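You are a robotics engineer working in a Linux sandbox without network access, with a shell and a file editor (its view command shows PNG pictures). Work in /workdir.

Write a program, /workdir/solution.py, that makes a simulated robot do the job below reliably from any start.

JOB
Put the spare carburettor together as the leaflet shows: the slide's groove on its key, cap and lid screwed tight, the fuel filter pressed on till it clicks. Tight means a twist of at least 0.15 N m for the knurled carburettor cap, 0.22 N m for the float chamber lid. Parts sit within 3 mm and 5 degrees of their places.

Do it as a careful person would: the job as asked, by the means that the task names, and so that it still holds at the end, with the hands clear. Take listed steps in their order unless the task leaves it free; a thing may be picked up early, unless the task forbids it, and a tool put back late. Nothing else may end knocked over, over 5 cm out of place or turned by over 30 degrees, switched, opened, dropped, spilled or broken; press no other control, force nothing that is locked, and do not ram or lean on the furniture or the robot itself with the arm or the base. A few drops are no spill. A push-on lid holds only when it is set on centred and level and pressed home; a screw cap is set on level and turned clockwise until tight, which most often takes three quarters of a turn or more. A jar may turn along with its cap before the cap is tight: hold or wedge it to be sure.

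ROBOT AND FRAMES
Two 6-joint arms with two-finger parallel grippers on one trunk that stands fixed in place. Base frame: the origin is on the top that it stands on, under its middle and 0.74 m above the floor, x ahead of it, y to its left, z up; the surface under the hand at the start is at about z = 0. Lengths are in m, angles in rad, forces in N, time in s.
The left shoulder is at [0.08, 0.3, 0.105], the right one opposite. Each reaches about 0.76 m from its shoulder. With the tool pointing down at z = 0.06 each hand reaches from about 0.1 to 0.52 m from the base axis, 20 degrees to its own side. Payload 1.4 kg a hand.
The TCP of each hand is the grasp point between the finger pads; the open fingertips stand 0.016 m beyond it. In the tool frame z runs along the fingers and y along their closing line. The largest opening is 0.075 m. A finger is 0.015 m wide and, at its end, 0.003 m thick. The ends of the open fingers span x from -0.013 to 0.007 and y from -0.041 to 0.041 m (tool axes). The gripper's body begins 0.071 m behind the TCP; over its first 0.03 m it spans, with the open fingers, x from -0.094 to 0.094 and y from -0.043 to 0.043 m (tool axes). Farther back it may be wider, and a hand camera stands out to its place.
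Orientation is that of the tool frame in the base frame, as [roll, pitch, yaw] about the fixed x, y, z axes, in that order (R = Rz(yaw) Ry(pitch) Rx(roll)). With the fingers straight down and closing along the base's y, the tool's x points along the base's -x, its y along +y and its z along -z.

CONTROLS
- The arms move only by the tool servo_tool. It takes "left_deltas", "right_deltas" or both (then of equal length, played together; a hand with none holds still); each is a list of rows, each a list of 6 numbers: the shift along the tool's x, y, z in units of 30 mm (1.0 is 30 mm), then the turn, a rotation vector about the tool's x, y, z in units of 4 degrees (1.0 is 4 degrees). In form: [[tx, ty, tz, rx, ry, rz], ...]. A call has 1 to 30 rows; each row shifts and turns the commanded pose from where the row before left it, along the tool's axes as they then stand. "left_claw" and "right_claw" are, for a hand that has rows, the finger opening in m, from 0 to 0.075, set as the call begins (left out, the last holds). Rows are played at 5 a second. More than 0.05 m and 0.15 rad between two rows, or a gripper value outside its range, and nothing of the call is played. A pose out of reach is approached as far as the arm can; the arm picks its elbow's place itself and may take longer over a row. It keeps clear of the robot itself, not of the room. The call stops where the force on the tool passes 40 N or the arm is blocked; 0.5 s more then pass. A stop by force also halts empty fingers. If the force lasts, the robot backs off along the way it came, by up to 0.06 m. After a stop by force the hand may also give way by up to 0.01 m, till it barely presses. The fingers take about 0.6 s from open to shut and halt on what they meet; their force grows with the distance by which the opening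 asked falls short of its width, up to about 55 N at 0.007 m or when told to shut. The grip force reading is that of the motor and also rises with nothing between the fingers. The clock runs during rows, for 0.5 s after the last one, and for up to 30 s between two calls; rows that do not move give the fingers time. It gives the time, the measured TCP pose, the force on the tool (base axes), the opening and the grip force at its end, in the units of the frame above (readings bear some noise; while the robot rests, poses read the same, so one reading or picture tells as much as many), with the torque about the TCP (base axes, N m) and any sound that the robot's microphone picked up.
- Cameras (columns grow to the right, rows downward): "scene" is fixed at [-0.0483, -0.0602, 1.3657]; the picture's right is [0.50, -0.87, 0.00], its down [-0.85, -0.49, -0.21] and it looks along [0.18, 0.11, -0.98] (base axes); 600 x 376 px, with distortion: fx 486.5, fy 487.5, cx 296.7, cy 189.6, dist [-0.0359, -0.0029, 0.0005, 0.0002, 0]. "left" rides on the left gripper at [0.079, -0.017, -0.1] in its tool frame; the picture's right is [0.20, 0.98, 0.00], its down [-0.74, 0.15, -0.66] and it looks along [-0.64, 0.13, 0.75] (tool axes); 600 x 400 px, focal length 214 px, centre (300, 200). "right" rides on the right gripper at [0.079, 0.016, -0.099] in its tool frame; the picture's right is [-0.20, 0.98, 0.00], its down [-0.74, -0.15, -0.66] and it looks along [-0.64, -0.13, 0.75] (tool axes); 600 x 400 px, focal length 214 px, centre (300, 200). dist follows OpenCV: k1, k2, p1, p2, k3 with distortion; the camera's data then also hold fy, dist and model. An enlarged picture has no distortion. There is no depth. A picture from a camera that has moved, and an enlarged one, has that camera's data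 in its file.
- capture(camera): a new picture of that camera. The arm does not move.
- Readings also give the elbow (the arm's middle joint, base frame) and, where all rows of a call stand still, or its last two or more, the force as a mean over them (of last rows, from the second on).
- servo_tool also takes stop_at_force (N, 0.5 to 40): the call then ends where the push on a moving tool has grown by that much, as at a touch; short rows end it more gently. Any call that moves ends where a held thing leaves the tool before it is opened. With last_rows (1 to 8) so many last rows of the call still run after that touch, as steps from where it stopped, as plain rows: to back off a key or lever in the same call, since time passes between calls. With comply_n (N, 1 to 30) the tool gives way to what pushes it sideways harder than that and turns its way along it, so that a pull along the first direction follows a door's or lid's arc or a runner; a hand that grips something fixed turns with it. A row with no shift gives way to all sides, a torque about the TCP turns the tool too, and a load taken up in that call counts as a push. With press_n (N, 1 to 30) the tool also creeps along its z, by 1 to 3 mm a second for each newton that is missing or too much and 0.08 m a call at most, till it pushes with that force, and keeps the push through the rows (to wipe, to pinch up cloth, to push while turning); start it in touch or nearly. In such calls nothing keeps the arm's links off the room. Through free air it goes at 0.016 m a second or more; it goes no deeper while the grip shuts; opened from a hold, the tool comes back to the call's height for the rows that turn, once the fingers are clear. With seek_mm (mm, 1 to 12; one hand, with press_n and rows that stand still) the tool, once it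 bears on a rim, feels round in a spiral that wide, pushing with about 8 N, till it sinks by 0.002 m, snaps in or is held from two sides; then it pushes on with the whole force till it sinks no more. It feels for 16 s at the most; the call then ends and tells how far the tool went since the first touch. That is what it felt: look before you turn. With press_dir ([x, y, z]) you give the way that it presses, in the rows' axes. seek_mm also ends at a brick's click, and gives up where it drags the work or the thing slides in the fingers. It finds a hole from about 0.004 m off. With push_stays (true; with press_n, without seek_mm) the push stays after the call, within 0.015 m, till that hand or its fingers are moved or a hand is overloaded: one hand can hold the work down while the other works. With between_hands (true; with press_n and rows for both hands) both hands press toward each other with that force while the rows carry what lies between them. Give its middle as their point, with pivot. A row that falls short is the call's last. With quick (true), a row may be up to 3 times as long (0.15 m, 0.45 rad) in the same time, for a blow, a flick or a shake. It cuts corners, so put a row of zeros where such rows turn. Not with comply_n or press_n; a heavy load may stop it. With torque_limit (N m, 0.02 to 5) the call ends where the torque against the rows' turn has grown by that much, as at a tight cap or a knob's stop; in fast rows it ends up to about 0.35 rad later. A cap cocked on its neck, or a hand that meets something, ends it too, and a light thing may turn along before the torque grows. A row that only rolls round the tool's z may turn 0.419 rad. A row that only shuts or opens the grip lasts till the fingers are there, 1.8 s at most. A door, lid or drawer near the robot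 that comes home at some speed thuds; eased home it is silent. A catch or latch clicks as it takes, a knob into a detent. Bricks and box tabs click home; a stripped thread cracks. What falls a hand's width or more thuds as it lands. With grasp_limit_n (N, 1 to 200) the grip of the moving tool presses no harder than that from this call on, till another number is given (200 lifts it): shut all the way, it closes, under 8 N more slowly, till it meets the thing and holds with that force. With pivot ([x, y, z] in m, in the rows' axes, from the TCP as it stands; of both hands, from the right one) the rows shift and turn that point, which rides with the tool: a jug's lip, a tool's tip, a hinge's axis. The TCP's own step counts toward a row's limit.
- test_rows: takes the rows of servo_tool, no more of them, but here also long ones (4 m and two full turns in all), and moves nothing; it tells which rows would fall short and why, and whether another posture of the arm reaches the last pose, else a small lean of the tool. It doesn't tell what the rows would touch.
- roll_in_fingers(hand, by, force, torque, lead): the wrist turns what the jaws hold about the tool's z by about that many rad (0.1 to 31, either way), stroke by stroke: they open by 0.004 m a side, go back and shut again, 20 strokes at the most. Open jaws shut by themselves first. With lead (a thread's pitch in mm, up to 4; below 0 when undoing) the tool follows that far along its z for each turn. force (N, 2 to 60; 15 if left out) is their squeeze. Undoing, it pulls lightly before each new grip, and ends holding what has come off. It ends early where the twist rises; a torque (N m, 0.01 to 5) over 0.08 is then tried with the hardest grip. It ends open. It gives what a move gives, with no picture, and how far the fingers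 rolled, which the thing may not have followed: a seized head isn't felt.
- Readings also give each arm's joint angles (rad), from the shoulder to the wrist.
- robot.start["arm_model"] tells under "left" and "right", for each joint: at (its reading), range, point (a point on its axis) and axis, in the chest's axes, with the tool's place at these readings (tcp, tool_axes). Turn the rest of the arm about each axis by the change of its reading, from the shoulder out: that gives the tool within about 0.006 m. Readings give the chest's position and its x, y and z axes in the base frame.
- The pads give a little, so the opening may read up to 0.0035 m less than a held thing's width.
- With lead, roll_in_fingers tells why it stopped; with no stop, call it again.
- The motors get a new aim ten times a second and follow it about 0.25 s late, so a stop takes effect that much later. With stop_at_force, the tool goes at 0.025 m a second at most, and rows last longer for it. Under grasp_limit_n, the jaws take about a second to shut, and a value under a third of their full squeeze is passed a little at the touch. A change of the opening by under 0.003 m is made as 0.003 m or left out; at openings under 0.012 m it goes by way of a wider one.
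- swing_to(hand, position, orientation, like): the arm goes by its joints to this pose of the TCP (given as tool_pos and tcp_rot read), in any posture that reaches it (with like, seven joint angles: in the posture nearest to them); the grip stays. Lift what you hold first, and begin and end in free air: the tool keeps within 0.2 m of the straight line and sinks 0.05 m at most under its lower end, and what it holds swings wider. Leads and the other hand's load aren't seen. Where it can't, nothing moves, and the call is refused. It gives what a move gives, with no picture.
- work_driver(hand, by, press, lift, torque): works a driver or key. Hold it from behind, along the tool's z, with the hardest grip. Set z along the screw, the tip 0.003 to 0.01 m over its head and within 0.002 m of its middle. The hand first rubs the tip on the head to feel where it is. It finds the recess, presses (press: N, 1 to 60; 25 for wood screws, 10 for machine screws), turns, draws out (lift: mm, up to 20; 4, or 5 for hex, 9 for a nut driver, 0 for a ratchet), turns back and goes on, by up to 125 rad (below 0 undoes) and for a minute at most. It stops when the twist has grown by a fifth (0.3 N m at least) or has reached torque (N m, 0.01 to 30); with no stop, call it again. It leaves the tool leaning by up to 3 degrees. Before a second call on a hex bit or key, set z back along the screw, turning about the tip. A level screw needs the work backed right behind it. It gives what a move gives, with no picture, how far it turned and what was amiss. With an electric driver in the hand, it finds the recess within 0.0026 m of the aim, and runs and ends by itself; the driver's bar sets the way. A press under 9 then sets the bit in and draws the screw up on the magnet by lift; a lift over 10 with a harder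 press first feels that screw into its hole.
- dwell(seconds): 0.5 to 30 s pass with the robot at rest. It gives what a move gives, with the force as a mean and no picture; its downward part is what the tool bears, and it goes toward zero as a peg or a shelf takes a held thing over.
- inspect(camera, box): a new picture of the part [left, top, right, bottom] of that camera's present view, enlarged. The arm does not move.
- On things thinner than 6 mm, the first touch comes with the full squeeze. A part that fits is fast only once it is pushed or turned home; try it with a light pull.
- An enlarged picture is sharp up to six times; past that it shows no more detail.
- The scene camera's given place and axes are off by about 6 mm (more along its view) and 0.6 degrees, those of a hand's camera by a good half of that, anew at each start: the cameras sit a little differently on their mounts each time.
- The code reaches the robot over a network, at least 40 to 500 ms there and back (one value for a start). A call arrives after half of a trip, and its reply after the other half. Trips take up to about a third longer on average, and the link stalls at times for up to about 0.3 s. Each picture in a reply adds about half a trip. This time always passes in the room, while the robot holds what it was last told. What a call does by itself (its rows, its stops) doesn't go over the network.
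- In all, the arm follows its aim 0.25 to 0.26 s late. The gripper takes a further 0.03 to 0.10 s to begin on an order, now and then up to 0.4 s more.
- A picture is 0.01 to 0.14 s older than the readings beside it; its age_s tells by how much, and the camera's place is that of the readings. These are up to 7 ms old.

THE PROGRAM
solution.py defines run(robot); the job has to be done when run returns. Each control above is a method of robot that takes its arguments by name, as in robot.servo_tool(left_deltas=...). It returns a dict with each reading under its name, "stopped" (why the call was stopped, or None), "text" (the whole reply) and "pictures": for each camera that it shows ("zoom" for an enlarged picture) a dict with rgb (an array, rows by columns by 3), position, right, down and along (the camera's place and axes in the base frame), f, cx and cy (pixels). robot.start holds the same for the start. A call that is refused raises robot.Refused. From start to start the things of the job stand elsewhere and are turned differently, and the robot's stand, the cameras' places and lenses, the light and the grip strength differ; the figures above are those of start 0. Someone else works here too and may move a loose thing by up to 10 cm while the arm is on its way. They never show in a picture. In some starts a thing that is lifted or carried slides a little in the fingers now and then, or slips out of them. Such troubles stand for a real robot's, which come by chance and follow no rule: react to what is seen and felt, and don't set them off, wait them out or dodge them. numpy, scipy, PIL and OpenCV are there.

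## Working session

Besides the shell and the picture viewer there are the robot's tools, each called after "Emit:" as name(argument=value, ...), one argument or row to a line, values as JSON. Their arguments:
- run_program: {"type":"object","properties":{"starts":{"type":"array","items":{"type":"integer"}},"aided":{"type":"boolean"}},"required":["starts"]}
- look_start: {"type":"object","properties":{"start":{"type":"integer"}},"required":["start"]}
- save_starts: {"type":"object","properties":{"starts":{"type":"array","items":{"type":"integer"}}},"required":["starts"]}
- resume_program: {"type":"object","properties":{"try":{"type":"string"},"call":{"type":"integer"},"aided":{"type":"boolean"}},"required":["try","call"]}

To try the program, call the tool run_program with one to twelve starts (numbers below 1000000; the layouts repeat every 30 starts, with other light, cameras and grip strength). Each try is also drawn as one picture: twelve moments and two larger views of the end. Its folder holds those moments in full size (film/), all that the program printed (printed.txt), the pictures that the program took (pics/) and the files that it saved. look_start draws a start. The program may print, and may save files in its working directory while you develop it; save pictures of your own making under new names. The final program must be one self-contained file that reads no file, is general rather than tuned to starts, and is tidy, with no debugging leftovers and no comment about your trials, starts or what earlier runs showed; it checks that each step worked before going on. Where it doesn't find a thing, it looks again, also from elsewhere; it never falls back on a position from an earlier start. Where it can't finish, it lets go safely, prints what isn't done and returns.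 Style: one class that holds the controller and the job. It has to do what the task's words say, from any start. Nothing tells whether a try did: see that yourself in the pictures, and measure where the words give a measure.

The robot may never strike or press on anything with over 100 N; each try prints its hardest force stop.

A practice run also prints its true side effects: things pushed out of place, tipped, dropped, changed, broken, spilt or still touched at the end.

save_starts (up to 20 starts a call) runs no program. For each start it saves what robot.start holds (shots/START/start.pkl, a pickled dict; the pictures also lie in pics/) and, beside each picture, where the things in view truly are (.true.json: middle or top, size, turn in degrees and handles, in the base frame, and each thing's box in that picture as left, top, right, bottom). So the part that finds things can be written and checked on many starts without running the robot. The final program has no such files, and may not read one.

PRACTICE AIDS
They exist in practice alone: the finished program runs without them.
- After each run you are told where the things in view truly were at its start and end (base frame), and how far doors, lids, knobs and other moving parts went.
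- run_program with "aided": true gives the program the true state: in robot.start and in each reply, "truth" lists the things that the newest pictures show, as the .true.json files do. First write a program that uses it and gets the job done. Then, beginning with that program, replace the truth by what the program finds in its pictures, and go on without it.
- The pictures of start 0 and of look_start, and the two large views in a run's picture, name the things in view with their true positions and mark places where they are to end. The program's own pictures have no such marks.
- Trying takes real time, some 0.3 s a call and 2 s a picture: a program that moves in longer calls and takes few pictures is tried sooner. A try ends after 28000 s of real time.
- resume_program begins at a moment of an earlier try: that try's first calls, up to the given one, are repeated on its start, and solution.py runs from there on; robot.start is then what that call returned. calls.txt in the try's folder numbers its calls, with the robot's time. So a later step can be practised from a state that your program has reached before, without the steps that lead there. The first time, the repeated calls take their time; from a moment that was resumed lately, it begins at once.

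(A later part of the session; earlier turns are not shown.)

```bash
cd /workdir && cat src/b_vis.py src/e_find.py src/c_shapes.py
```

```text
# ------------------------------------------------------------------ shapes and their edges

def shape(rings=(), walls=(), lines=(), tubes=(), hulls=()):
    """A thing's edges and the solids that hide them; round pieces lie about the z axis.

    rings: (radius, z, side), with side 1 or -1 for the near or the far half alone;
    walls: (radius, z, radius, z); lines: pairs of points; tubes: (inner radius, outer
    radius, bottom, top); hulls: sets of corner points.
    """
    own = np.eye(4)
    return dict(rings=[(own, *r) for r in rings], walls=[(own, *w) for w in walls],
                lines=[(own, np.array(ends, float)) for ends in lines],
                tubes=[(own, *t) for t in tubes],
                hulls=[(own, np.unique(ConvexHull(h).equations.round(6), axis=0)) for h in hulls])


def join(*pieces):
    """One shape from pairs of a pose and a shape."""
    return {kind: [(T @ item[0], *item[1:]) for T, piece in pieces for item in piece[kind]]
            for kind in ('rings', 'walls', 'lines', 'tubes', 'hulls')}


def corners(xs, ys, zs):
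    return np.stack(grid(xs, ys, zs), 1).astype(float)


def chain(points):
    return list(zip(points[:-1], points[1:]))


def hidden(solid, P, eye, slack=0.25):
    """Which of the points P the shape hides from the eye."""
    reach = norm(eye - P, axis=1)
    rays = (eye - P) / reach[:, None]
    out = np.zeros(len(P), bool)
    for T, inner, outer, bottom, top in solid['tubes']:
        o, d = (P - T[:3, 3]) @ T[:3, :3], rays @ T[:3, :3] + 1e-9
        flat = (d[:, :2] ** 2).sum(1)
        mid = -(o[:, :2] * d[:, :2]).sum(1) / flat
        half_out, half_in = (np.sqrt(np.maximum(mid ** 2 - ((o[:, :2] ** 2).sum(1) - r * r) / flat, 0))
                             for r in (outer - slack, inner + slack))
        ends = np.sort((np.array([bottom + slack, top - slack]) - o[:, 2:]) / d[:, 2:])
        enter = np.maximum(np.maximum(mid - half_out, ends[:, 0]), 0)
        leave = np.minimum(np.minimum(mid + half_out, ends[:, 1]), reach)
        out |= (leave > enter) & ((inner == 0) | (enter < mid - half_in) | (leave > mid + half_in))
    for T, planes in solid['hulls']:
        o, d = (P - T[:3, 3]) @ T[:3, :3], rays @ T[:3, :3] @ planes[:, :3].T + 1e-9
        t = -(o @ planes[:, :3].T + planes[:, 3] + slack) / d
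        out |= (np.minimum(np.where(d > 0, t, np.inf).min(1), reach)
                > np.maximum(np.where(d < 0, t, 0).max(1), 0))
    return out


def outline(thing, eye, spacing):
    """Points and directions of the edges that the thing shows to the eye, in its own frame."""
    points, ways = [], []

    def add_line(T, a, b):
        n = max(2, int(norm(b - a) / spacing))
        points.append(place(T, a + np.outer((np.arange(n) + 0.5) / n, b - a)))
        ways.append(np.tile(T[:3, :3] @ unit(b - a), (n, 1)))

    for T, radius, z, side in thing['rings']:
        P = ring(radius, z, max(8, int(2 * PI * radius / spacing)))
        P = P[side * ((place(inv(T), [eye]) - P) * P)[:, :2].sum(1) >= 0]
        points.append(place(T, P))
        ways.append(unit(np.cross(Z, P)) @ T[:3, :3].T)
    for T, r0, z0, r1, z1 in thing['walls']:
        e = place(inv(T), [eye])[0]
        level = (r0 + (r1 - r0) * (e[2] - z0) / (z1 - z0)) / (np.hypot(*e[:2]) + 1e-9)
        if abs(level) < 0.95:
            for a in np.arctan2(e[1], e[0]) + np.arccos(level) * np.array([1, -1]):
                out = np.array([np.cos(a), np.sin(a), 0])
                add_line(T, r0 * out + z0 * Z, r1 * out + z1 * Z)
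    for T, ends in thing['lines']:
        add_line(T, *ends)
    points, ways = np.vstack(points), np.vstack(ways)
    shown = ~hidden(thing, points, eye)
    return points[shown], ways[shown]


# ------------------------------------------------------------------ pictures

def make_view(picture, camera, cover):
    """A picture with its camera's pose and the shape of whatever stands before the lens."""
    rgb = picture['rgb'].astype(np.float32) / 255
    return dict(rgb=rgb, soft=cv2.GaussianBlur(np.sqrt(rgb + 0.01), (0, 0), 0.8), camera=camera,
                f=picture['f'], centre=np.array([picture['cx'], picture['cy']]) - 0.5, cover=cover)


def project(view, P):
    Q = (P - view['camera'][:3, 3]) @ view['camera'][:3, :3]
    return Q[..., :2] / np.maximum(Q[..., 2:], 1) * view['f'] + view['centre']


def ground(view, uv, z):
    """Where the rays through the pixels meet the level z."""
    uv = np.atleast_2d(uv)
    rays = np.c_[(uv - view['centre']) / view['f'], np.ones(len(uv))] @ view['camera'][:3, :3].T
    eye = view['camera'][:3, 3]
    return eye + rays * (z - eye[2]) / np.minimum(rays[:, 2:], -1e-3)


def sample(image, uv):
    uv = uv.astype(np.float32)
    return cv2.remap(image, uv[..., 0], uv[..., 1], cv2.INTER_LINEAR, borderMode=cv2.BORDER_REPLICATE)


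def in_sight(view, P):
    uv = project(view, P)
    inside = (uv > 2).all(1) & (uv < np.array(view['rgb'].shape[1::-1]) - 3).all(1)
    return inside & ~hidden(view['cover'], P, view['camera'][:3, 3], -1.0)


def edges_in(view, thing, T, spacing):
    """The thing's visible edge points: in the world, in the picture, and their normals there."""
    P, ways = outline(thing, place(inv(T), [view['camera'][:3, 3]])[0], spacing)
    P, ways = place(T, P), ways @ T[:3, :3].T
    shown = in_sight(view, P)
    P, ways = P[shown], ways[shown]
    uv = project(view, P)
    return P, uv, unit(project(view, P + 0.1 * ways) - uv) @ np.array([[0, 1], [-1, 0]])


def nearest_edge(view, uv, normals, sigma):
    """Offset along each normal to the likeliest edge in the picture, and a weight for it."""
    reach = np.ceil(2.5 * sigma) + 2
    steps = np.arange(-reach, reach + 0.1, 0.5)
    spots = uv[:, None] + steps[:, None] * normals[:, None]
    along = (normals @ np.array([[0, 1], [-1, 0]]))[:, None]
    line = sum(sample(view['soft'], spots + k * along) for k in (-1.5, 0, 1.5)) / 3
    slope, steps = norm(line[:, 4:] - line[:, :-4], axis=2) / 2, steps[3:-3]
    mid = slope[:, 1:-1]
    peaks = (mid > slope[:, :-2]) & (mid >= slope[:, 2:])
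    merit = peaks * mid / (mid + 0.03) * np.exp(-0.5 * (steps / sigma) ** 2)
    i, j = np.arange(len(uv)), merit.argmax(1)
    a, b, c = slope[i, j], slope[i, j + 1], slope[i, j + 2]
    found = merit[i, j] > 0
    offset = steps[j] + 0.25 * (a - c) / np.minimum(a - 2 * b + c, -1e-9)
    return found * offset, found * b * b / (b * b + 0.015 ** 2)


def edge_terms(view, thing, T, sigma, spacing):
    """Edge points, their miss in sigmas, its change with a shift of each point, and weights."""
    P, uv, normals = edges_in(view, thing, T, spacing)
    if len(P) == 0:
        return P, np.zeros(0), P, np.zeros(0)
    R = view['camera'][:3, :3]
    Q = (P - view['camera'][:3, 3]) @ R
    pixels = max(1.0, sigma * view['f'] / np.median(Q[:, 2]))
    offset, weight = nearest_edge(view, uv, normals, pixels)
    change = np.c_[normals, -(normals * Q[:, :2]).sum(1) / Q[:, 2]] * view['f'] / Q[:, 2:]
    return P, offset / pixels, change @ R.T / pixels, weight


def match(view, thing, T, sigma, spacing):
    """How well the shape's edges lie on the picture's as it stands, from 0 to 1."""
    _, miss, _, weight = edge_terms(view, thing, T, sigma, spacing)
    return (weight / (1 + 4 * miss ** 2)).sum() / (len(miss) + 4)


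def fit_edges(views, thing, T, sigmas, leeway=(20, 20, 20, .3, .3, .3), spacing=1.0):
    """Moves the shape from T onto its edges in the views; gives the pose and a score in 0..1.

    sigmas: how far off (mm) edges are looked for in each round; leeway: how far the pose
    is expected to lie from T, in world axes.
    """
    start, stiff = T, 1 / np.array(leeway, float) ** 2
    things = thing if isinstance(thing, list) else [thing] * len(views)
    for sigma in sigmas:
        terms = [edge_terms(view, shown, T, sigma, spacing) for view, shown in zip(views, things)]
        P, miss, change, weight = (np.concatenate(part) for part in zip(*terms))
        if len(P) < 12:
            return start, 0.0
        A = np.c_[change, np.cross(P - T[:3, 3], change)]
        gone = np.r_[T[:3, 3] - start[:3, 3], to_six(T @ inv(start))[3:]]
        step = np.zeros(6)
        for _ in range(5):
            w = weight / (1 + 4 * (miss - A @ step) ** 2)
            step = np.linalg.solve((A.T * w) @ A + np.diag(stiff), (A.T * w) @ miss - stiff * gone)
        T = pose(T[:3, 3] + step[:3], from_six(step)[:3, :3] @ T[:3, :3])
    return T, w.mean()


def edge_maps(view, pixels):
    """How clear an edge of each of twelve directions is, on a grid that is that many pixels wide."""
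    small = cv2.resize(view['soft'], None, fx=1 / pixels, fy=1 / pixels, interpolation=cv2.INTER_AREA)
    du, dv = (cv2.Sobel(small, -1, k, 1 - k, scale=1 / 8) for k in (1, 0))
    maps = []
    for a in np.arange(12) * PI / 12:
        across, along = norm(du * np.cos(a) + dv * np.sin(a), axis=2), norm(dv * np.cos(a) - du * np.sin(a), axis=2)
        clear = np.maximum(across - 1.5 * along, 0)
        maps.append(cv2.blur(cv2.dilate(np.float32(clear / (clear + 0.015)), np.ones((3, 3))), (3, 3)))
    return np.array(maps)


def slide_about(view, thing, guesses, reach, grain=0.6):
    """Shifts each guess, level and by up to reach mm, to where it best matches the edges.

    Gives the shifted poses, the best first.
    """
    pixels = max(1.0, grain * view['f'] / norm(guesses[0][:3, 3] - view['camera'][:3, 3]))
    n = int(reach / grain)
    maps = np.pad(edge_maps(view, pixels), ((0, 0), (n + 1, n + 1), (n + 1, n + 1)))
    windows = np.lib.stride_tricks.sliding_window_view(maps, (2 * n + 1, 2 * n + 1), (1, 2))
    found = []
    for T in guesses:
        P, uv, normals = edges_in(view, thing, T, 3 * grain)
        if len(P) < 12:
            continue
        way = np.round(np.arctan2(normals[:, 1], normals[:, 0]) * 12 / PI).astype(int) % 12
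        u, v = ((uv.T + 0.5) / pixels + 1).astype(int)
        merit = windows[way, v, u].sum(0) / (len(P) + 5)
        moved = (np.array(np.unravel_index(merit.argmax(), merit.shape))[::-1] - n) * pixels
        middle = P.mean(0)
        found.append((merit.max(), pose(ground(view, project(view, middle) + moved, middle[2])[0] - middle) @ T))
    return [T for _, T in sorted(found, key=lambda item: -item[0])]


# ------------------------------------------------------------------ finding things

def open_table(view, solid):
    """Which pixels show the table, not too far off and not hidden by the gripper or the solid."""
    height, width = view['rgb'].shape[:2]
    v, u = grid(np.arange(2, height, 4), np.arange(2, width, 4))
    P, eye = ground(view, np.c_[u, v], 16), view['camera'][:3, 3]
    shown = (norm(P - eye, axis=1) < 2.1 * eye[2]) & ~hidden(join((shift(), view['cover']), (shift(), solid)), P, eye, -3)
    return cv2.resize(np.uint8(shown).reshape(height // 4, -1), (width, height), interpolation=cv2.INTER_NEAREST) > 0


def find_boards(views, solid):
    """The poses of the two wooden boards, the left one first."""
    xs, ys = np.arange(0, 640, 4.0), np.arange(-640, 640, 4.0)
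    cells = corners(xs, ys, (9,)).reshape(len(xs), len(ys), 3)
    votes, looks = np.zeros((2, *cells.shape[:2]), np.float32)
    for view in views:
        red, blue = hues(view)
        shown = np.pad(open_table(view, solid)[1:-1, 1:-1], 1)
        uv = project(view, cells)
        votes += sample(np.float32(shown * np.where(red - blue > 0.3, 1, -1)), uv)
        looks += sample(np.float32(shown), uv)
    wood, found = votes / np.maximum(looks, 1), []
    about = corners(np.arange(-140, 141, 4), np.arange(-140, 141, 4), (0,))
    yaws = np.arange(-45, 46, 3) * DEG
    stamps = [(np.abs(place(turn(Z, -yaw), about)[:, :2]) < (95, 100)).all(1).reshape(71, 71) for yaw in yaws]
    merit = np.array([cv2.filter2D(wood, -1, np.float32(stamp / stamp.sum()), borderType=cv2.BORDER_CONSTANT)
                      for stamp in stamps])
    for _ in range(2):
        k, i, j = np.unravel_index(merit.argmax(), merit.shape)
        if merit[k, i, j] > 0.4:
            T = shift(xs[i], ys[j]) @ turn(Z, yaws[k])
            found.append(fit_edges(views, BOARD, T, (4, 3, 2, 1.5), (5, 5, .01, 1e-4, 1e-4, .05), 4)[0])
        merit[:, norm(cells - cells[i, j], axis=2) < 170] = 0
    return sorted(found, key=lambda T: -T[1, 3])


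def find_leaflet(views, solid, beyond):
    """The leaflet's pose, by its white margins, or None; its foot stands past that x."""
    slope = np.array([0.5, 0, 0.866])
    foot = np.outer(np.linspace(-200, 200, 21), Y) + 2 * Z
    sides = [np.outer(np.linspace(10, 90, 5), slope) + side * 210 * Y for side in (1, -1)]
    inner = np.vstack([foot + 5 * slope, sides[0] - 5 * Y, sides[1] + 5 * Y])
    outer = np.vstack([foot - 7 * X, sides[0] + 7 * Y, sides[1] - 7 * Y])
    x, y, yaw = grid(np.arange(beyond, beyond + 200, 4), np.arange(-200, 330, 6), np.arange(-18, 19, 2) * DEG)
    poses = (shift(x, y) @ turn(Z, yaw)).astype(np.float32)
    points = [place(poses, P).reshape(-1, 19 * len(P), 3) for P in (inner, outer)]
    steps, looks = 0, 0
    for view in views:
        light = np.log(view['rgb'][..., 2] + 0.03)
        light[~np.pad(open_table(view, solid)[1:-1, 1:-1], 1)] = np.nan
        step = np.subtract(*(sample(light, project(view, P)) for P in points)).reshape(len(poses), -1)
        steps, looks = steps + np.nan_to_num(np.clip(step, -0.3, 0.3)), looks + np.isfinite(step)
    merit = (steps / np.maximum(looks, 1)).mean(1) / 0.3
    return poses[merit.argmax()].astype(float) if merit.max() > 0.35 else None


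def colour_mask(view, name):
    """The pixels that have the colour by which the part is found."""
    red, blue = hues(view)
    if name == 'spring':
        return (blue + red / 2 > 0.17) & (blue - red > 0.4)
    if name == 'washer':
        return (red > 0.3) & (red + blue > 0.15)
    if name == 'filter':
        light = np.log(view['rgb'][..., 2] + 0.03)
        small = np.uint8(60 * (cv2.resize(light, None, fx=0.25, fy=0.25, interpolation=cv2.INTER_AREA) + 3.6))
        around = cv2.resize(cv2.medianBlur(small, 21), light.shape[::-1]) / 60 - 3.6
        return (light - around > 0.25) & (np.abs(red) + np.abs(blue) < 0.3)
    return (blue < -0.55) & (red + blue < -0.3)


def spring_view(view, near):
    """The view with nothing in it but the outline of the spring, if that shows near the point."""
    size = view['f'] / norm(near - view['camera'][:3, 3])
    mask = cv2.morphologyEx(np.uint8(colour_mask(view, 'spring')), cv2.MORPH_CLOSE, np.ones((int(1.5 * size) | 1,) * 2))
    found = [p for p in patches(mask, 12 * size ** 2) if norm(p - project(view, near), axis=1).min() < 14 * size]
    return dict(mask_view(view, np.vstack(found) if found else [(0, 0)]), spring=True)


def spots_of(view, shown, name):
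    """Places where a patch of the part's colour shows, the largest patch first."""
    mask = cv2.morphologyEx(np.uint8(colour_mask(view, name) & shown), cv2.MORPH_CLOSE, np.ones((5, 5)))
    spots = []
    for pixels in patches(mask, 12):
        middle = ground(view, (pixels.min(0) + pixels.max(0)) / 2, 15)[0]
        size = view['f'] / norm(middle - view['camera'][:3, 3])
        if len(pixels) > PARTS[name]['patch'] * size ** 2 and np.ptp(pixels, axis=0).max() < 100 * size:
            spots.append(middle)
    return spots


def oriented(view, T):
    """The slide's pose, with its open end and its groove where the view shows them."""
    thing, eye = PARTS['slide']['shape'], view['camera'][:3, 3]
    facing = max((T, reversed_of('slide', T)), key=lambda T: T[:3, 2] @ (eye - T[:3, 3]))
    if unit(place(inv(reversed_of('slide', facing)), [eye])[0])[2] < -0.25:
        facing = fit_edges([view], thing, facing, (.7, .5, .4), (1, 1, 1, .02, .02, .02), 0.6)[0]
        T = facing if match(view, BORE, facing, 0.6, 0.5) > 0.35 else reversed_of('slide', facing)
    if tilt_of(T) > 0.7:
        return T
    return max(T @ turn(Z, np.arange(0, 360, 2) * DEG), key=lambda T: match(view, NOTCH, T, 0.4, 0.3))


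def support(flats, point):
    """Height of the highest of the flat things under the point; a flat is a pose and its half sizes."""
    return max([0.0] + [T[2, 3] for T, half in flats if (np.abs(place(inv(T), [point])[0, :2]) < half).all()])


def bedded(name, T, eye, flats):
    """The poses along the line of sight at which the part may rest on something; near an edge there are two."""
    P = place(T, hull_points(PARTS[name]['shape']))
    low = P[:, 2].min()
    foot = np.average(P, 0, np.exp((low - P[:, 2]) / 1.5))
    moves = {level: (foot - eye) * (level - low) / (foot - eye)[2] for level in {0.0, *(F[2, 3] for F, _ in flats)}}
    return [pose(move) @ T for level, move in moves.items()
            if level in [support(flats, point) for point in foot + move + ring(5, 0, 8)]] or [T]


def recognise(view, name, spot, flats):
    """The part's pose near the spot that best explains the view, and its score.

    It may stand, lie on its side, or lean on an edge that is near.
    """
    part, eye, level = PARTS[name], view['camera'][:3, 3], support(flats, spot)
    thing, leeway = part['shape'], BEDDED if name == 'spring' else (4, 4, 1, .1, .1, .3)
    kinds = [((0,), (0,), 0)] * (name != 'needle') + [((90,), range(0, 360, 12), 0)] * (name != 'washer')
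    if part['radius'] > 15 and np.ptp([support(flats, spot + P) for P in ring(part['radius'] + 10, 0, 8)]) > 0:
        kinds.append(((12, 24), range(0, 360, 30), 0.05))
    if name == 'spring':
        view = spring_view(view, spot)
    fits = [(pose(spot), 0.0)]
    for tilts, headings, doubt in kinds:
        ways = [resting(name, tilt * DEG, heading * DEG) for tilt, heading in zip(*grid(tilts, headings))]
        heights = [level + place(way, [part['length'] / 2 * Z])[0, 2] for way in ways]
        guesses = [shift(*ground(view, project(view, spot), z)[0, :2], level) @ way for z, way in zip(heights, ways)]
        for T in slide_about(view, thing, np.array(guesses), 18, max(0.6, norm(spot - eye) / view['f']))[:4]:
            for sigmas in ((1.5, 1, .7), (.7, .5, .4)):
                T, score = best(fit_part(view, thing, start, sigmas, leeway) for start in bedded(name, T, eye, flats))
            fits.append((T, score * min(1, 0.3 + in_sight(view, place(T, hull_points(thing))).mean()) - doubt))
    return best(fits)


def colour_share(view, name, T):
    """How much of the part's middle shows its own colour."""
    red, blue = hues(view)
    grey = np.abs(red) + np.abs(blue) < 0.3
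    mask = colour_mask(view, name) if name in COLOURED else grey
    _, inner, outer, bottom, top = max(PARTS[name]['shape']['tubes'], key=lambda tube: tube[2] * (tube[4] - tube[3]))
    P = np.vstack([ring(outer - 1.8, z) for z in np.linspace(bottom + 1, top - 1, 4)])
    P = place(T, P)
    return np.average(sample(np.float32(mask), project(view, P)[None])[0], weights=in_sight(view, P) + 0.01)


# ------------------------------------------------------------------ the gripper

# Cuts through a finger: z, back x, front x, thickness.
FINGER = np.array([[16, -9, 5, 3], [12, -13, 7, 3.5], [0, -22, 7, 5.6], [-12, -30, 7, 7.7],
                   [-38, -46, 7.5, 18.2], [-54, -58, 8, 24.5], [-66, -66, 8, 24.5]])
PADS = np.array([-2, 0, 12.5])
WRIST = corners((-100, 30), (-32, 32), (95,))
ARM_BASE = shape(tubes=[(0, 55, 0, 140)])
POLE = join((shift(-60), shape(tubes=[(0, 45, 0, 1200)])))


def finger_points(cuts, gap, side, across=2):
    return np.array([(x, side * (gap / 2 + y), z) for z, back, front, thick in cuts
                     for x in np.linspace(back, front, across) for y in (0, thick)])


def gripper_cover(gap):
    """What the gripper hides from its camera."""
    hulls = [finger_points(cuts, gap, side) for side in (1, -1) for cuts in (FINGER[:4], FINGER[3:])]
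    return shape(hulls=hulls + [corners((-95, 10), (-58, 58), (-62, -92))])


def finger_edges(gap):
    lines = []
    for side in (1, -1):
        a, b, c, d, e = ((x, side * (gap / 2 + y), z) for x, y, z in (
            (5.2, 1.2, 16), (5.2, 2.4, 16), (5.5, 2.97, 14.4), (5.78, 7.62, -12.1), (6.32, 23.83, -52.1)))
        lines += [(a, b)] * 4 + chain([c, d, e])
    return shape(lines=lines)


def gripper_points(gap):
    """Points on the fingers, the body, the camera and the wrist, in the tool frame."""
    levels = (16, 12, 7, 0, -7, -14, -24, -38, -52)
    cuts = np.stack([np.interp(-np.array(levels), -FINGER[:, 0], column) for column in FINGER.T], 1)
    motors = [ring(r, z, 10) - 44 * X for r, z in ((32, -130), (62, -150), (66, -200))]
    return np.vstack([finger_points(cuts, gap, 1, 4), finger_points(cuts, gap, -1, 4),
                      corners(np.linspace(-95, 10, 5), np.linspace(-48, 48, 5), (-62,)),
                      corners((-95, 10), (-48, 0, 48), (-92,)),
                      corners((45, 72, 102), (-33, 0, 33), (-92, -130))] + motors)


def clearance(solid, P):
    """How far the points P (..., n, 3) stay from the shape's solids at the least."""
    room = np.full(P.shape[:-2], 100.0)
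    P = P.astype(np.float32)
    for T, inner, outer, bottom, top in solid['tubes']:
        Q = (P - np.float32(T[:3, 3])) @ np.float32(T[:3, :3])
        r = np.hypot(Q[..., 0], Q[..., 1])
        out = np.maximum(r - outer, inner - r) if inner else r - outer
        room = np.minimum(room, np.maximum(out, np.maximum(bottom - Q[..., 2], Q[..., 2] - top)).min(-1))
    for T, planes in solid['hulls']:
        planes = np.float32(planes @ inv(T))
        out = planes[:, :3] @ P.reshape(-1, 3).T + planes[:, 3:]
        room = np.minimum(room, out.max(0).reshape(P.shape[:-1]).min(-1))
    return room


# ------------------------------------------------------------------ the things of the job

TOWER, CHAMBER = shift(0, 30), shift(0, -32)
PLATE = np.array([(-61, -81.5, 9), (61, -81.5, 9), (61, 81.5, 9), (-61, 81.5, 9)])
LABEL = np.array([(x, y, 13) for x, y in ((-57.6, -42.1), (-44.2, -42.1), (-44.2, 42.1), (-57.6, 42.1))])
BODY = join(
    (shift(), shape(lines=chain(LABEL[[0, 1, 2, 3, 0]]),
                    hulls=[corners((27, 35), (9, 52), (12, 84)), corners((-6, 5), (-14, 18), (42, 54)),
                           corners((-60, 60), (-80, 80), (0, 12))])),
    (TOWER, shape(rings=[(13.95, 92.05, -1), (10.27, 91.22, 0)], walls=[(14.19, 74, 14.19, 88)],
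                  tubes=[(10.27, 14.19, 34, 92.05)])),
    (CHAMBER, shape(rings=[(20.52, 70.36, -1), (18.44, 69.3, 0), (25.57, 61.8, 0), (21.52, 29.56, 1)],
                    walls=[(21.52, 36, 21.52, 59), (1.3, 44, 1.3, 64)],
                    tubes=[(18.44, 21.52, 29.56, 69.3), (18.44, 20.5, 64, 70.3), (18.44, 25.57, 59.7, 61.8)])),
    (shift(0, 30, 60.53) @ turn(Y, PI / 2),
     shape(rings=[(14.76, -35.8, 0), (14.76, -28.85, 0)],
           walls=[(11.47, -26, 11.47, -14), (12.07, 14, 12.07, 27), (14.76, -34, 14.76, -29)],
           tubes=[(0, 11.47, -30, -11), (0, 12.07, 11, 30), (0, 14.76, -35.8, -28.85)])))
PLATE_RIM = dict(shape(lines=chain(PLATE[[0, 1, 2, 3, 0]])), tubes=BODY['tubes'])
LEAFLET = shape(hulls=[np.vstack([corners((-6, 200), (-216, 216), (0,)), corners((140, 200), (-216, 216), (270,))])])


# ------------------------------------------------------------------ colours

def hues(view):
    """Logs of red over green and of blue over green, with the grey of the table taken as white."""
    logs = np.log(cv2.GaussianBlur(view['rgb'], (0, 0), 0.8) + 0.03)
    tint = logs[..., ::2] - logs[..., 1:2]
    greyish = tint[np.abs(tint).max(-1) < 0.22]
    tint = tint - (np.median(greyish, 0) if len(greyish) > 1000 else 0)
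    return tint[..., 0], tint[..., 1]


def patches(mask, least):
    """The pixels of each patch of the mask that has at least that many, the largest first."""
    _, labels, stats, _ = cv2.connectedComponentsWithStats(mask.astype(np.uint8))
    order = 1 + np.argsort(-stats[1:, 4])
    return [np.argwhere(labels == k)[:, ::-1].astype(float) for k in order if stats[k, 4] >= least]


def mask_view(view, pixels):
    """The view with nothing in it but the filled outline of these pixels."""
    mask = cv2.fillConvexPoly(np.zeros_like(view['rgb']), cv2.convexHull(np.int32(pixels)), (1, 1, 1))
    return dict(view, soft=cv2.GaussianBlur(mask, (0, 0), 1.5))


def plate_pixels(view, near):
    """Pixels of the blue base plate, if it shows within 170 mm of that place."""
    red, blue = hues(view)
    blueness = cv2.GaussianBlur(blue - red, (0, 0), 1.5)
    if np.count_nonzero(blueness > 0.2) < 2000:
        return None
    found = patches(blueness > np.median(blueness[blueness > 0.2]) / 2, 150)
    middles = np.array([np.median(ground(view, pixels, 12), 0) for pixels in found])
    main = np.flatnonzero(norm(middles[:, :2] - near[:2], axis=1) < 170)
    if len(main) == 0 or len(found[main[0]]) < 2000:
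        return None
    return np.vstack([pixels for pixels, middle in zip(found, middles)
                      if norm(middle - middles[main[0]]) < 105 and len(pixels) > len(found[main[0]]) / 50])
```

```bash
cd /workdir && cat lg.sh; ls runs | tail -20; grep -n -A70 "======= lid" runs/043_start1/out.txt | cut -c1-190 | head -90
```

```text
#!/bin/bash
# lg.sh RUN START PART [head]
awk -v p="======= $3" '/^=======/{on=($0==p)} on' /workdir/runs/$(printf %03d $1)_start$2/out.txt | grep -v -E " (settle|scores|wide|survey|steer)" | cut -c1-${W:-190} | head -${4:-60}
041_start6
042_start0
042_start1
042_start11
042_start12
042_start13
042_start15
042_start16
042_start19
042_start2
042_start4
042_start6
042_start9
043_start1
043_start11
043_start12
043_start16
043_start4
043_start6
044_start1
267:======= lid
268-  801 #393 spot 0.68 lid [ 175.29 -256.34   15.85] 11.93
269-  801 #393 plan lid right [120. -10.] 1 -0.20 -0.22 None
270-   ! servo_tool None ["right hand out of reach, approached as far as the arm can: row 15 (row 15: the arm would meet the robot's body; short by 0.004 m and 0.017 rad)"]
271-  817 #398 spot 0.68 lid [ 174.37 -257.19   17.29] 6.57
272-  817 #398 plan lid right [ 0. 20.] 2 -1.38 -1.15 None
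273-  831 #402 lying lid 0.90 [ 1.73 -0.27  1.71 -2.5  -5.62 -5.08]
274-  841 #406 spot 0.64 lid [ 174.77 -256.63   13.49] 11.99
275-  841 #406 plan lid right [110.  10.] 2 -0.24 0.00 None
276-   ! servo_tool None ["right hand out of reach, approached as far as the arm can: row 7 (row 7: the arm would meet the robot's body; short by 0.003 m and 0.0 rad)"]
277-  856 #411 spot 0.58 lid [ 175.5  -256.92   16.78] 11.67
278-  856 #411 plan lid right [260. -10.] 2 -0.38 -0.33 None
279-   ! servo_tool None ["right hand out of reach, approached as far as the arm can: row 3 (row 3: the arm would meet the robot's body; short by 0.009 m and 0.0 rad)"]
280-  876 #417 spot 0.67 lid [ 173.52 -256.55   16.59] 7.41
281-  876 #417 NO PLAN
282-  899 #419 survey
283-  899 #420 spot 0.61 lid [ 178.4  -252.53   15.  ] 12.01
284-  907 #422 spot 0.60 lid [ 176.08 -254.64   17.  ] 9.96
285-  907 #422 plan lid right [110. -10.] 2 -0.32 -0.26 None
286-   ! servo_tool None ["right hand out of reach, approached as far as the arm can: row 6 (row 6: the arm would meet the robot's body; short by 0.008 m and 0.0 rad)"]
287-  929 #428 spot 0.72 lid [ 174.4  -257.46   15.79] 5.52
288-  929 #428 plan lid right [ 0. 20.] 2 -0.95 -0.72 None
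289-  944 #432 lying lid 0.65 [ 0.2   1.32  1.28 -1.16 -2.54 -2.97]
290-  947 #434 settle [-0.25  0.15 -0.05 -0.08 -0.09 -0.17]
291-  947 #435 lying lid 0.84 [ 1.76 -1.44  0.21 -2.77 -6.11 -6.18]
292-  956 #439 spot 0.64 lid [ 175.24 -256.91   14.57] 12.05
293-  956 #439 plan lid right [130.  10.] 2 -0.24 -0.00 None
294-   ! servo_tool None ["right hand out of reach, approached as far as the arm can: row 7 (row 7: the arm would meet the robot's body; short by 0.011 m and 0.0 rad)"]
295-  970 #444 spot 0.58 lid [ 175.58 -257.17   16.68] 11.76
296-  970 #444 plan lid right [110.   5.] 2 -0.43 -0.13 None
297-   ! servo_tool None ["right hand out of reach, approached as far as the arm can: row 3 (row 3: the arm would meet the robot's body; short by 0.012 m and 0.017 rad)"]
298-  991 #450 spot 0.58 lid [ 173.34 -256.98   16.82] 11.09
299-  991 #450 plan lid right [290.  -5.] 1 -0.41 -0.17 None
300-   ! servo_tool None ["right hand out of reach, approached as far as the arm can: row 11 (row 11: the arm would meet the robot's body; short by 0.01 m and 0.0 rad)"]
301- 1013 #456 spot 0.64 lid [ 173.66 -255.61   16.96] 6.44
302- 1013 #456 plan lid right [10. 20.] 2 -0.71 -0.48 None
303- 1024 #459 lying lid 0.89 [ 1.95  2.02  1.42 -0.75 -5.15 -1.21]
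304- 1035 #464 spot 0.65 lid [ 174.83 -256.46   13.82] 11.74
305- 1035 #464 plan lid right [140.   0.] 1 -0.48 -0.19 None
306-   ! servo_tool None ["right hand out of reach, approached as far as the arm can: row 13 (row 13: the arm would meet the robot's body; short by 0.012 m and 0.0 rad)"]
307- 1059 #470 spot 0.63 lid [ 173.88 -256.41   16.53] 11.09
308- 1059 #470 plan lid right [250.   5.] 2 -0.32 -0.02 None
309- 1073 #474 lying lid 0.62 [-2.18  0.02 -0.41 -0.06  0.96  0.16]
310- 1077 #477 settle [-0.39  0.06 -0.58  0.03 -0.35  0.46]
311- 1077 #478 lying lid 0.64 [ 0.49 -0.81  0.6  -0.19 -0.08  0.32]
312-   ! servo_tool None ["right hand out of reach, approached as far as the arm can: row 2 (row 2: the arm would meet the robot's body; short by 0.003 m and 0.0 rad)"]
313- 1088 #483 spot 0.58 lid [ 174.52 -255.14   18.21] 11.65
314- 1088 #483 plan lid right [170.  15.] 2 -0.44 -0.25 None
315- 1098 #486 lying lid 0.58 [-3.02 -0.12 -4.19 -0.12  0.71 -0.19]
316- 1109 #491 spot 0.57 lid [ 177.01 -257.31   12.94] 12.00
317- 1109 #491 plan lid right [160.  20.] 2 -0.67 -0.44 None
318- 1123 #495 lying lid 0.63 [-1.65  1.19 -2.47  1.    0.79 -2.04]
319- 1135 #500 spot 0.57 lid [ 176.15 -257.2    13.22] 7.61
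320- 1135 #500 plan lid right [140.  20.] 1 -0.57 -0.34 None
321- 1144 #503 lying lid 0.84 [-2.33  1.53  0.7   3.06  2.15 -0.22]
322- 1155 #508 spot 0.62 lid [ 175.16 -256.83   13.83] 11.84
323- 1155 #508 plan lid right [100. -10.] 2 -0.45 -0.40 None
324-   ! servo_tool None ["right hand out of reach, approached as far as the arm can: row 10 (row 10: the arm would meet the robot's body; short by 0.004 m and 0.0 rad)"]
325- 1178 #514 spot 0.61 lid [ 174.87 -256.68   17.13] 11.51
326- 1178 #514 plan lid right [100. -10.] 2 -0.48 -0.43 None
327-   ! servo_tool None ["right hand out of reach, approached as far as the arm can: row 13 (row 13: the arm would meet the robot's body; short by 0.006 m and 0.0 rad)"]
328- 1202 #520 spot 0.61 lid [ 175.08 -256.52   17.25] 11.91
329- 1202 #520 plan lid right [120.  20.] 2 -0.49 -0.26 None
330- 1212 #523 lying lid 0.62 [ 0.42  0.38 -4.35  0.77 -0.02 -1.19]
331- 1222 #527 spot 0.59 lid [ 175.99 -257.13   13.04] 11.47
332- 1222 #527 plan lid right [170.  15.] 1 -0.38 -0.27 None
333- 1235 #531 lying lid 0.58 [-3.   -1.31 -4.77 -0.33  0.71  0.15]
334-TROUBLE the lid does not go in
335-   TRUE lid [ -57. -291.   18.] yaw -86.0 tilt 12 [0.0, 0.036] {}
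```

```bash
cd /workdir && cat x13.py; cat t46.py; cat t52.py | head -60
```

```text
def run(robot):
    a,s=quick(robot,29); rng=np.random.default_rng(s); R=[]; BUDGET[0]=5000
    for hand in a.HANDS:
        arm=a.arms[hand]
        for gap in (20,45,70):
            a.set_gap(hand,gap); n=0
            while n<170:
                r,b,z=rng.uniform(70,230),rng.uniform(-1.7,1.7),rng.uniform(5,110)
                lean=rng.choice([.25,.6,1.1])*rng.random()
                T=shift(*arm['links'][0][:2])@turn(Z,b)@shift(r,0,z)@turn(Z,rng.uniform(-PI,PI))@turn(Y,lean)@DOWN
                q=angles_of(arm,T)
                if joint_room(arm,q)<0.03 or norm((tool_at(arm,q)-T)[:3,3])>.5: continue
                q1=a.parked(hand).copy(); q1[[0,5]]=q[[0,5]]
                qs=np.vstack([np.linspace(a.angles(hand),q1,7),np.linspace(q1,q,25)[1:]])
                way=tool_at(arm,qs); rows=(to_six(inv(way[:-1])@way[1:])/np.repeat([30,4*DEG],3)).round(5).tolist()
                try: t=robot.test_rows(**{hand+'_deltas':rows})['text']
                except robot.Refused as e: t='REFUSED '+str(e)
                R.append(dict(hand=hand,gap=gap,qs=qs,text=t)); n+=1
    pickle.dump(dict(R=R,arms=a.arms),open('map.pkl','wb'))
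import sys,time
exec(open('/workdir/solution.py').read())
class R: Refused=ValueError
def offline(run_,s,f='log.pkl'):
    r=R(); r.start=pickle.load(open(f'shots/{s%30}/start.pkl','rb')); a=Assembler(r); restore(a,f'runs/{run_:03d}_start{s}/{f}')
    for h in a.arms: a.arms[h]['snags']=[]; a.arms[h]['load']=None
    return a
if __name__=='__main__':
  for run_,s in ((32,30),(32,44),(29,0)):
    a=offline(run_,s); T=a.things['spring'][0]; print(s,a.fitted,T[:3,3],T[:3,2],[base_of(a.arms[h])[:2,3] for h in a.arms],a.body[:2,3])
    t=time.time(); p=a.plan('spring'); print(time.time()-t)
    for TT in (levelled(T),levelled(reversed_of('spring',T))):
        tb=a.grasp_table('spring',TT); print('pick leans',{int(LEANS[k]/DEG):round(tb[:,:,k].max(),1) for k in range(72) if tb[:,:,k].max()>-np.inf})
    tb=a.grasp_table('spring'); print('seat leans',{int(LEANS[k]/DEG):round(tb[:,:,k].max(),1) for k in range(72) if tb[:,:,k].max()>-np.inf})
from t46 import *
Assembler.debug=lambda *a:None
def own(a,name):
    p=a.plan(name)
    if p is None: return 'NOPLAN'
    h,g,rest=p; arm=a.arms[h]; tool=a.things[name][0]@g; q=solve(arm,tool)
    return '%s %s own %.0f tilt %.0f%s'%(name,h[0],own_room(arm,q,place(tool,gripper_points(PARTS[name]['width']+16))),tilt_of(tool@DOWN)/DEG,' REST'*(rest is not None))
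for run_,ss in ((29,[1,2,4,6,12,13,16]),(27,[3,5,7,8,10,14])):
  for s in ss:
    a=offline(run_,s,'after_prepare.pkl'); o=[]
    if s==12: a.things['cap']=(shift(132,190),PARTS['cap']['shape'])
    for n in PARTS:
        if min(norm(a.middle(n)[:2]-base_of(arm)[:2,3]) for arm in a.arms.values())<165: o.append(own(a,n))
        a.things.pop(n); a.fitted.append(n); a.set_body(a.body)
    print(s,o)
```

```bash
cd /workdir && cat sh.py | head -30; python3 sh.py 43 1 'spot|lying lid' -28:-16
```

```text
from dv import *
n=int(sys.argv[1]); s=None if len(sys.argv)<3 or sys.argv[2]=='-' else int(sys.argv[2]); L=load(n,s)['log']
sel=sys.argv[3] if len(sys.argv)>3 else ':'
if sel[0] in '-:0123456789[': L=eval('L[%s]'%sel) if ':' in sel else [L[i] for i in eval(sel+',')]
else: L=[e for e in L if any(k in e['tag'] for k in sel.split(','))]
if len(sys.argv)>4: L=eval('L[%s]'%sys.argv[4])
cols=min(len(L),4 if len(L)>6 else 3); show(L,cols=cols,scale=.62 if cols==4 else .8,r=.8); print(len(L))Traceback (most recent call last):
  File "/workdir/sh.py", line 2, in <module>
    n=int(sys.argv[1]); s=None if len(sys.argv)<3 or sys.argv[2]=='-' else int(sys.argv[2]); L=load(n,s)['log']
                                                                                               ~~~~^^^^^
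  File "/workdir/dv.py", line 6, in load
    f=glob.glob(f'/workdir/runs/{n:03d}_start{"*" if s is None else s}/{name}')[0]; return pickle.load(open(f,'rb'))
                                                                                           ~~~~~~~~~~~^^^^^^^^^^^^^^
EOFError: Ran out of input
```

```bash
cd /workdir && ls runs/043_start1/pics | tail -30 | tr '\n' ' '; cat runs/043_start1/pics/$(ls runs/043_start1/pics | grep json | tail -1); cat dv.py; grep -c . runs/043_start1/calls.txt; sed -n 393,403p runs/043_start1/calls.txt | cut -c1-150
```

```text
524_zoom.json 524_zoom.png 528_zoom.json 528_zoom.png 532_zoom.json 532_zoom.png 538_zoom.json 538_zoom.png 541_zoom.json 541_zoom.png 546_zoom.json 546_zoom.png 550_zoom.json 550_zoom.png 555_zoom.json 555_zoom.png 559_zoom.json 559_zoom.png 564_zoom.json 564_zoom.png 570_zoom.json 570_zoom.png 577_zoom.json 577_zoom.png 580_zoom.json 580_zoom.png 584_zoom.json 584_zoom.png 588_zoom.json 588_zoom.png {"position": [0.1318, -0.2313, 0.1785], "right": [0.6899, 0.7231, 0.0319], "down": [0.6081, -0.603, 0.5163], "along": [0.3926, -0.3368, -0.8558], "f": 856.9, "cx": 280.0, "cy": 396.0, "age_s": 0.046}# offline helpers
import pickle,glob,os,sys,json,time
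for f in sorted(glob.glob('/workdir/src/[a-h]_*.py')): exec(compile(open(f).read(),f,'exec'))
np.set_printoptions(precision=2,suppress=True,linewidth=200)
def load(n,s=None,name='log.pkl'):
    f=glob.glob(f'/workdir/runs/{n:03d}_start{"*" if s is None else s}/{name}')[0]; return pickle.load(open(f,'rb'))
def cam_of(p): return from_six(to_six(pose(1000*np.array(p['position']),np.array([p['right'],p['down'],p['along']]).T)))
def read_of(r,h): return pose(1000*np.array(r[h+'_tool_pos']),Rotation.from_euler('xyz',r[h+'_tcp_rot']).as_matrix())
def tile(ims,out='/workdir/v/a.png',cols=3,scale=1):
    ims=[(np.clip(i,0,1)*255).astype(np.uint8) if i.dtype!=np.uint8 else i for i in ims]
    ims=[np.dstack([i]*3) if i.ndim==2 else i for i in ims]
    if scale!=1: ims=[cv2.resize(i,None,fx=scale,fy=scale,interpolation=cv2.INTER_AREA if scale<1 else cv2.INTER_CUBIC) for i in ims]
    h=max(i.shape[0] for i in ims);w=max(i.shape[1] for i in ims);rows=-(-len(ims)//cols)
    M=np.zeros((h*rows,w*cols,3),np.uint8)
    for k,i in enumerate(ims): M[k//cols*h:k//cols*h+i.shape[0],k%cols*w:k%cols*w+i.shape[1]]=i
    cv2.imwrite(out,M[:,:,::-1])
def im8(view,gain=1): return (np.clip(view['rgb']*gain,0,1)*255).astype(np.uint8)
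def dots(im,uv,col=(0,255,0),r=0):
    for u,v in uv:
        if abs(u)<1e4 and abs(v)<1e4:
            if r==0:
                if 0<=round(v)<im.shape[0] and 0<=round(u)<im.shape[1]: im[round(v),round(u)]=col
            else: cv2.circle(im,(int(round(u*8)),int(round(v*8))),int(r*8),col,-1,cv2.LINE_AA,3)
    return im
def draw(view,thing,T,im=None,col=(0,255,0),sp=1.0,r=0,gain=1):
    return dots(im8(view,gain) if im is None else im,edges_in(view,thing,T,sp)[1],col,r)
def text(im,s,y=14): cv2.putText(im,s,(3,y),0,0.5,(255,255,0),1,cv2.LINE_AA); return im
def bundle(g,free,obs,poses,sigmas,leeway=(20,20,20,.3,.3,.3),sp=1.0,gl=3.0,verbose=True):
    """obs: (fn(g)->shape, view, pose index)"""
    g=dict(g); nf=len(free); n=nf+6*len(poses); start=[T.copy() for T in poses]; g0=np.array([g[f] for f in free])
    stiff=np.r_[np.full(nf,1/gl**2),np.tile(1/np.array(leeway,float)**2,len(poses))]
    from scipy.spatial import cKDTree
    for sg in sigmas:
        A=[];r=[];W=[]
        for fn,view,k in obs:
            T=poses[k]; m=fn(g); P,miss,ch,w=edge_terms(view,m,T,sg,sp)
            if len(P)==0: continue
            a=np.zeros((len(P),n)); eye=place(inv(T),[view['camera'][:3,3]])[0]
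            for i,f in enumerate(free):
                m2=dict(fn({**g,f:g[f]+.02}),tubes=[],hulls=[]); Q,D=outline(m2,eye,sp); Q=place(T,Q); D=D@T[:3,:3].T
                j=cKDTree(Q).query(P)[1]; d=Q[j]-P; d-=D[j]*(d*D[j]).sum(1)[:,None]; d[norm(d,axis=1)>0.1]=0
                a[:,i]=(d*ch).sum(1)/.02
            a[:,nf+6*k:nf+6*k+6]=np.c_[ch,np.cross(P-T[:3,3],ch)]
            from scipy import sparse
            A.append(sparse.csr_matrix(a));r.append(miss);W.append(w)
        A=sparse.vstack(A).tocsr();r=np.concatenate(r);W=np.concatenate(W);d=np.zeros(n)
        gone=np.r_[np.array([g[f] for f in free])-g0,np.concatenate([np.r_[T[:3,3]-S[:3,3],to_six(T@inv(S))[3:]] for T,S in zip(poses,start)])]
        for _ in range(6):
            w=W/(1+4*(r-A@d)**2); H=(A.T@A.multiply(w[:,None])).toarray()+np.diag(stiff); d=np.linalg.solve(H,A.T@(w*r)-stiff*gone)
        for i,f in enumerate(free): g[f]+=d[i]
        for k,T in enumerate(poses):
            e=d[nf+6*k:nf+6*k+6]; poses[k]=pose(T[:3,3]+e[:3],from_six(e)[:3,:3]@T[:3,:3])
    if verbose:
        sd=np.sqrt(np.diag(inv(H)))[:nf]; print('score %.2f'%w.mean(),' '.join('%s=%.2f(%.2f)'%(f,g[f],s) for f,s in zip(free,sd)))
    return g
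def unpack(v):
    return make_view(dict(rgb=cv2.imdecode(v['jpg'],1),f=v['f'],cx=v['centre'][0]+.5,cy=v['centre'][1]+.5),v['camera'],v['cover'])
def show(L,cols=4,scale=.6,gain=1.2,out='/workdir/v/a.png',r=1):
    ims=[]
    for e in L:
        v=unpack(e['view']); im=draw(v,e['thing'],e['T'],gain=gain,r=r,sp=1.5) if e['thing'] is not None else im8(v,gain)
        im=cv2.resize(im,None,fx=scale,fy=scale,interpolation=cv2.INTER_AREA)
        ims.append(text(im,'%d %s %s'%(e['t'],e['tag'],' '.join('%.2f'%x for x in e['rest'] if isinstance(x,float)))))
    tile(ims,out,cols)
SHORT=dict(slide='throttle slide',needle='jet needle',spring='slide spring',cap='knurled carburettor cap',float='brass float',washer='red fibre washer',lid='float chamber lid',filter='fuel filter')
def true_at(e,name):
    t=e['truth'][name]; c=np.array(e['truth']['spare carburettor']['centre'])*[1000,1000,0]
    return place(e['body'],[np.array(t['centre'])*1000-c])[0],t
def closeups(name,run=12):
    out=[]
    for f in sorted(glob.glob(f'/workdir/runs/{run:03d}_start*/log.pkl')):
        s=int(f.split('start')[1].split('/')[0])
        out+=[dict(e,s=s) for e in pickle.load(open(f,'rb'))['log'] if e['tag']==SHORT.get(name,name)]
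    return out
533
393 801.5 s inspect
394 807.0 s servo_tool
395 810.8 s servo_tool
396 812.7 s servo_tool
397 817.2 s servo_tool
398 817.4 s inspect
399 822.4 s servo_tool
400 829.4 s servo_tool
401 830.9 s servo_tool
402 831.0 s inspect
403 832.2 s servo_tool
```

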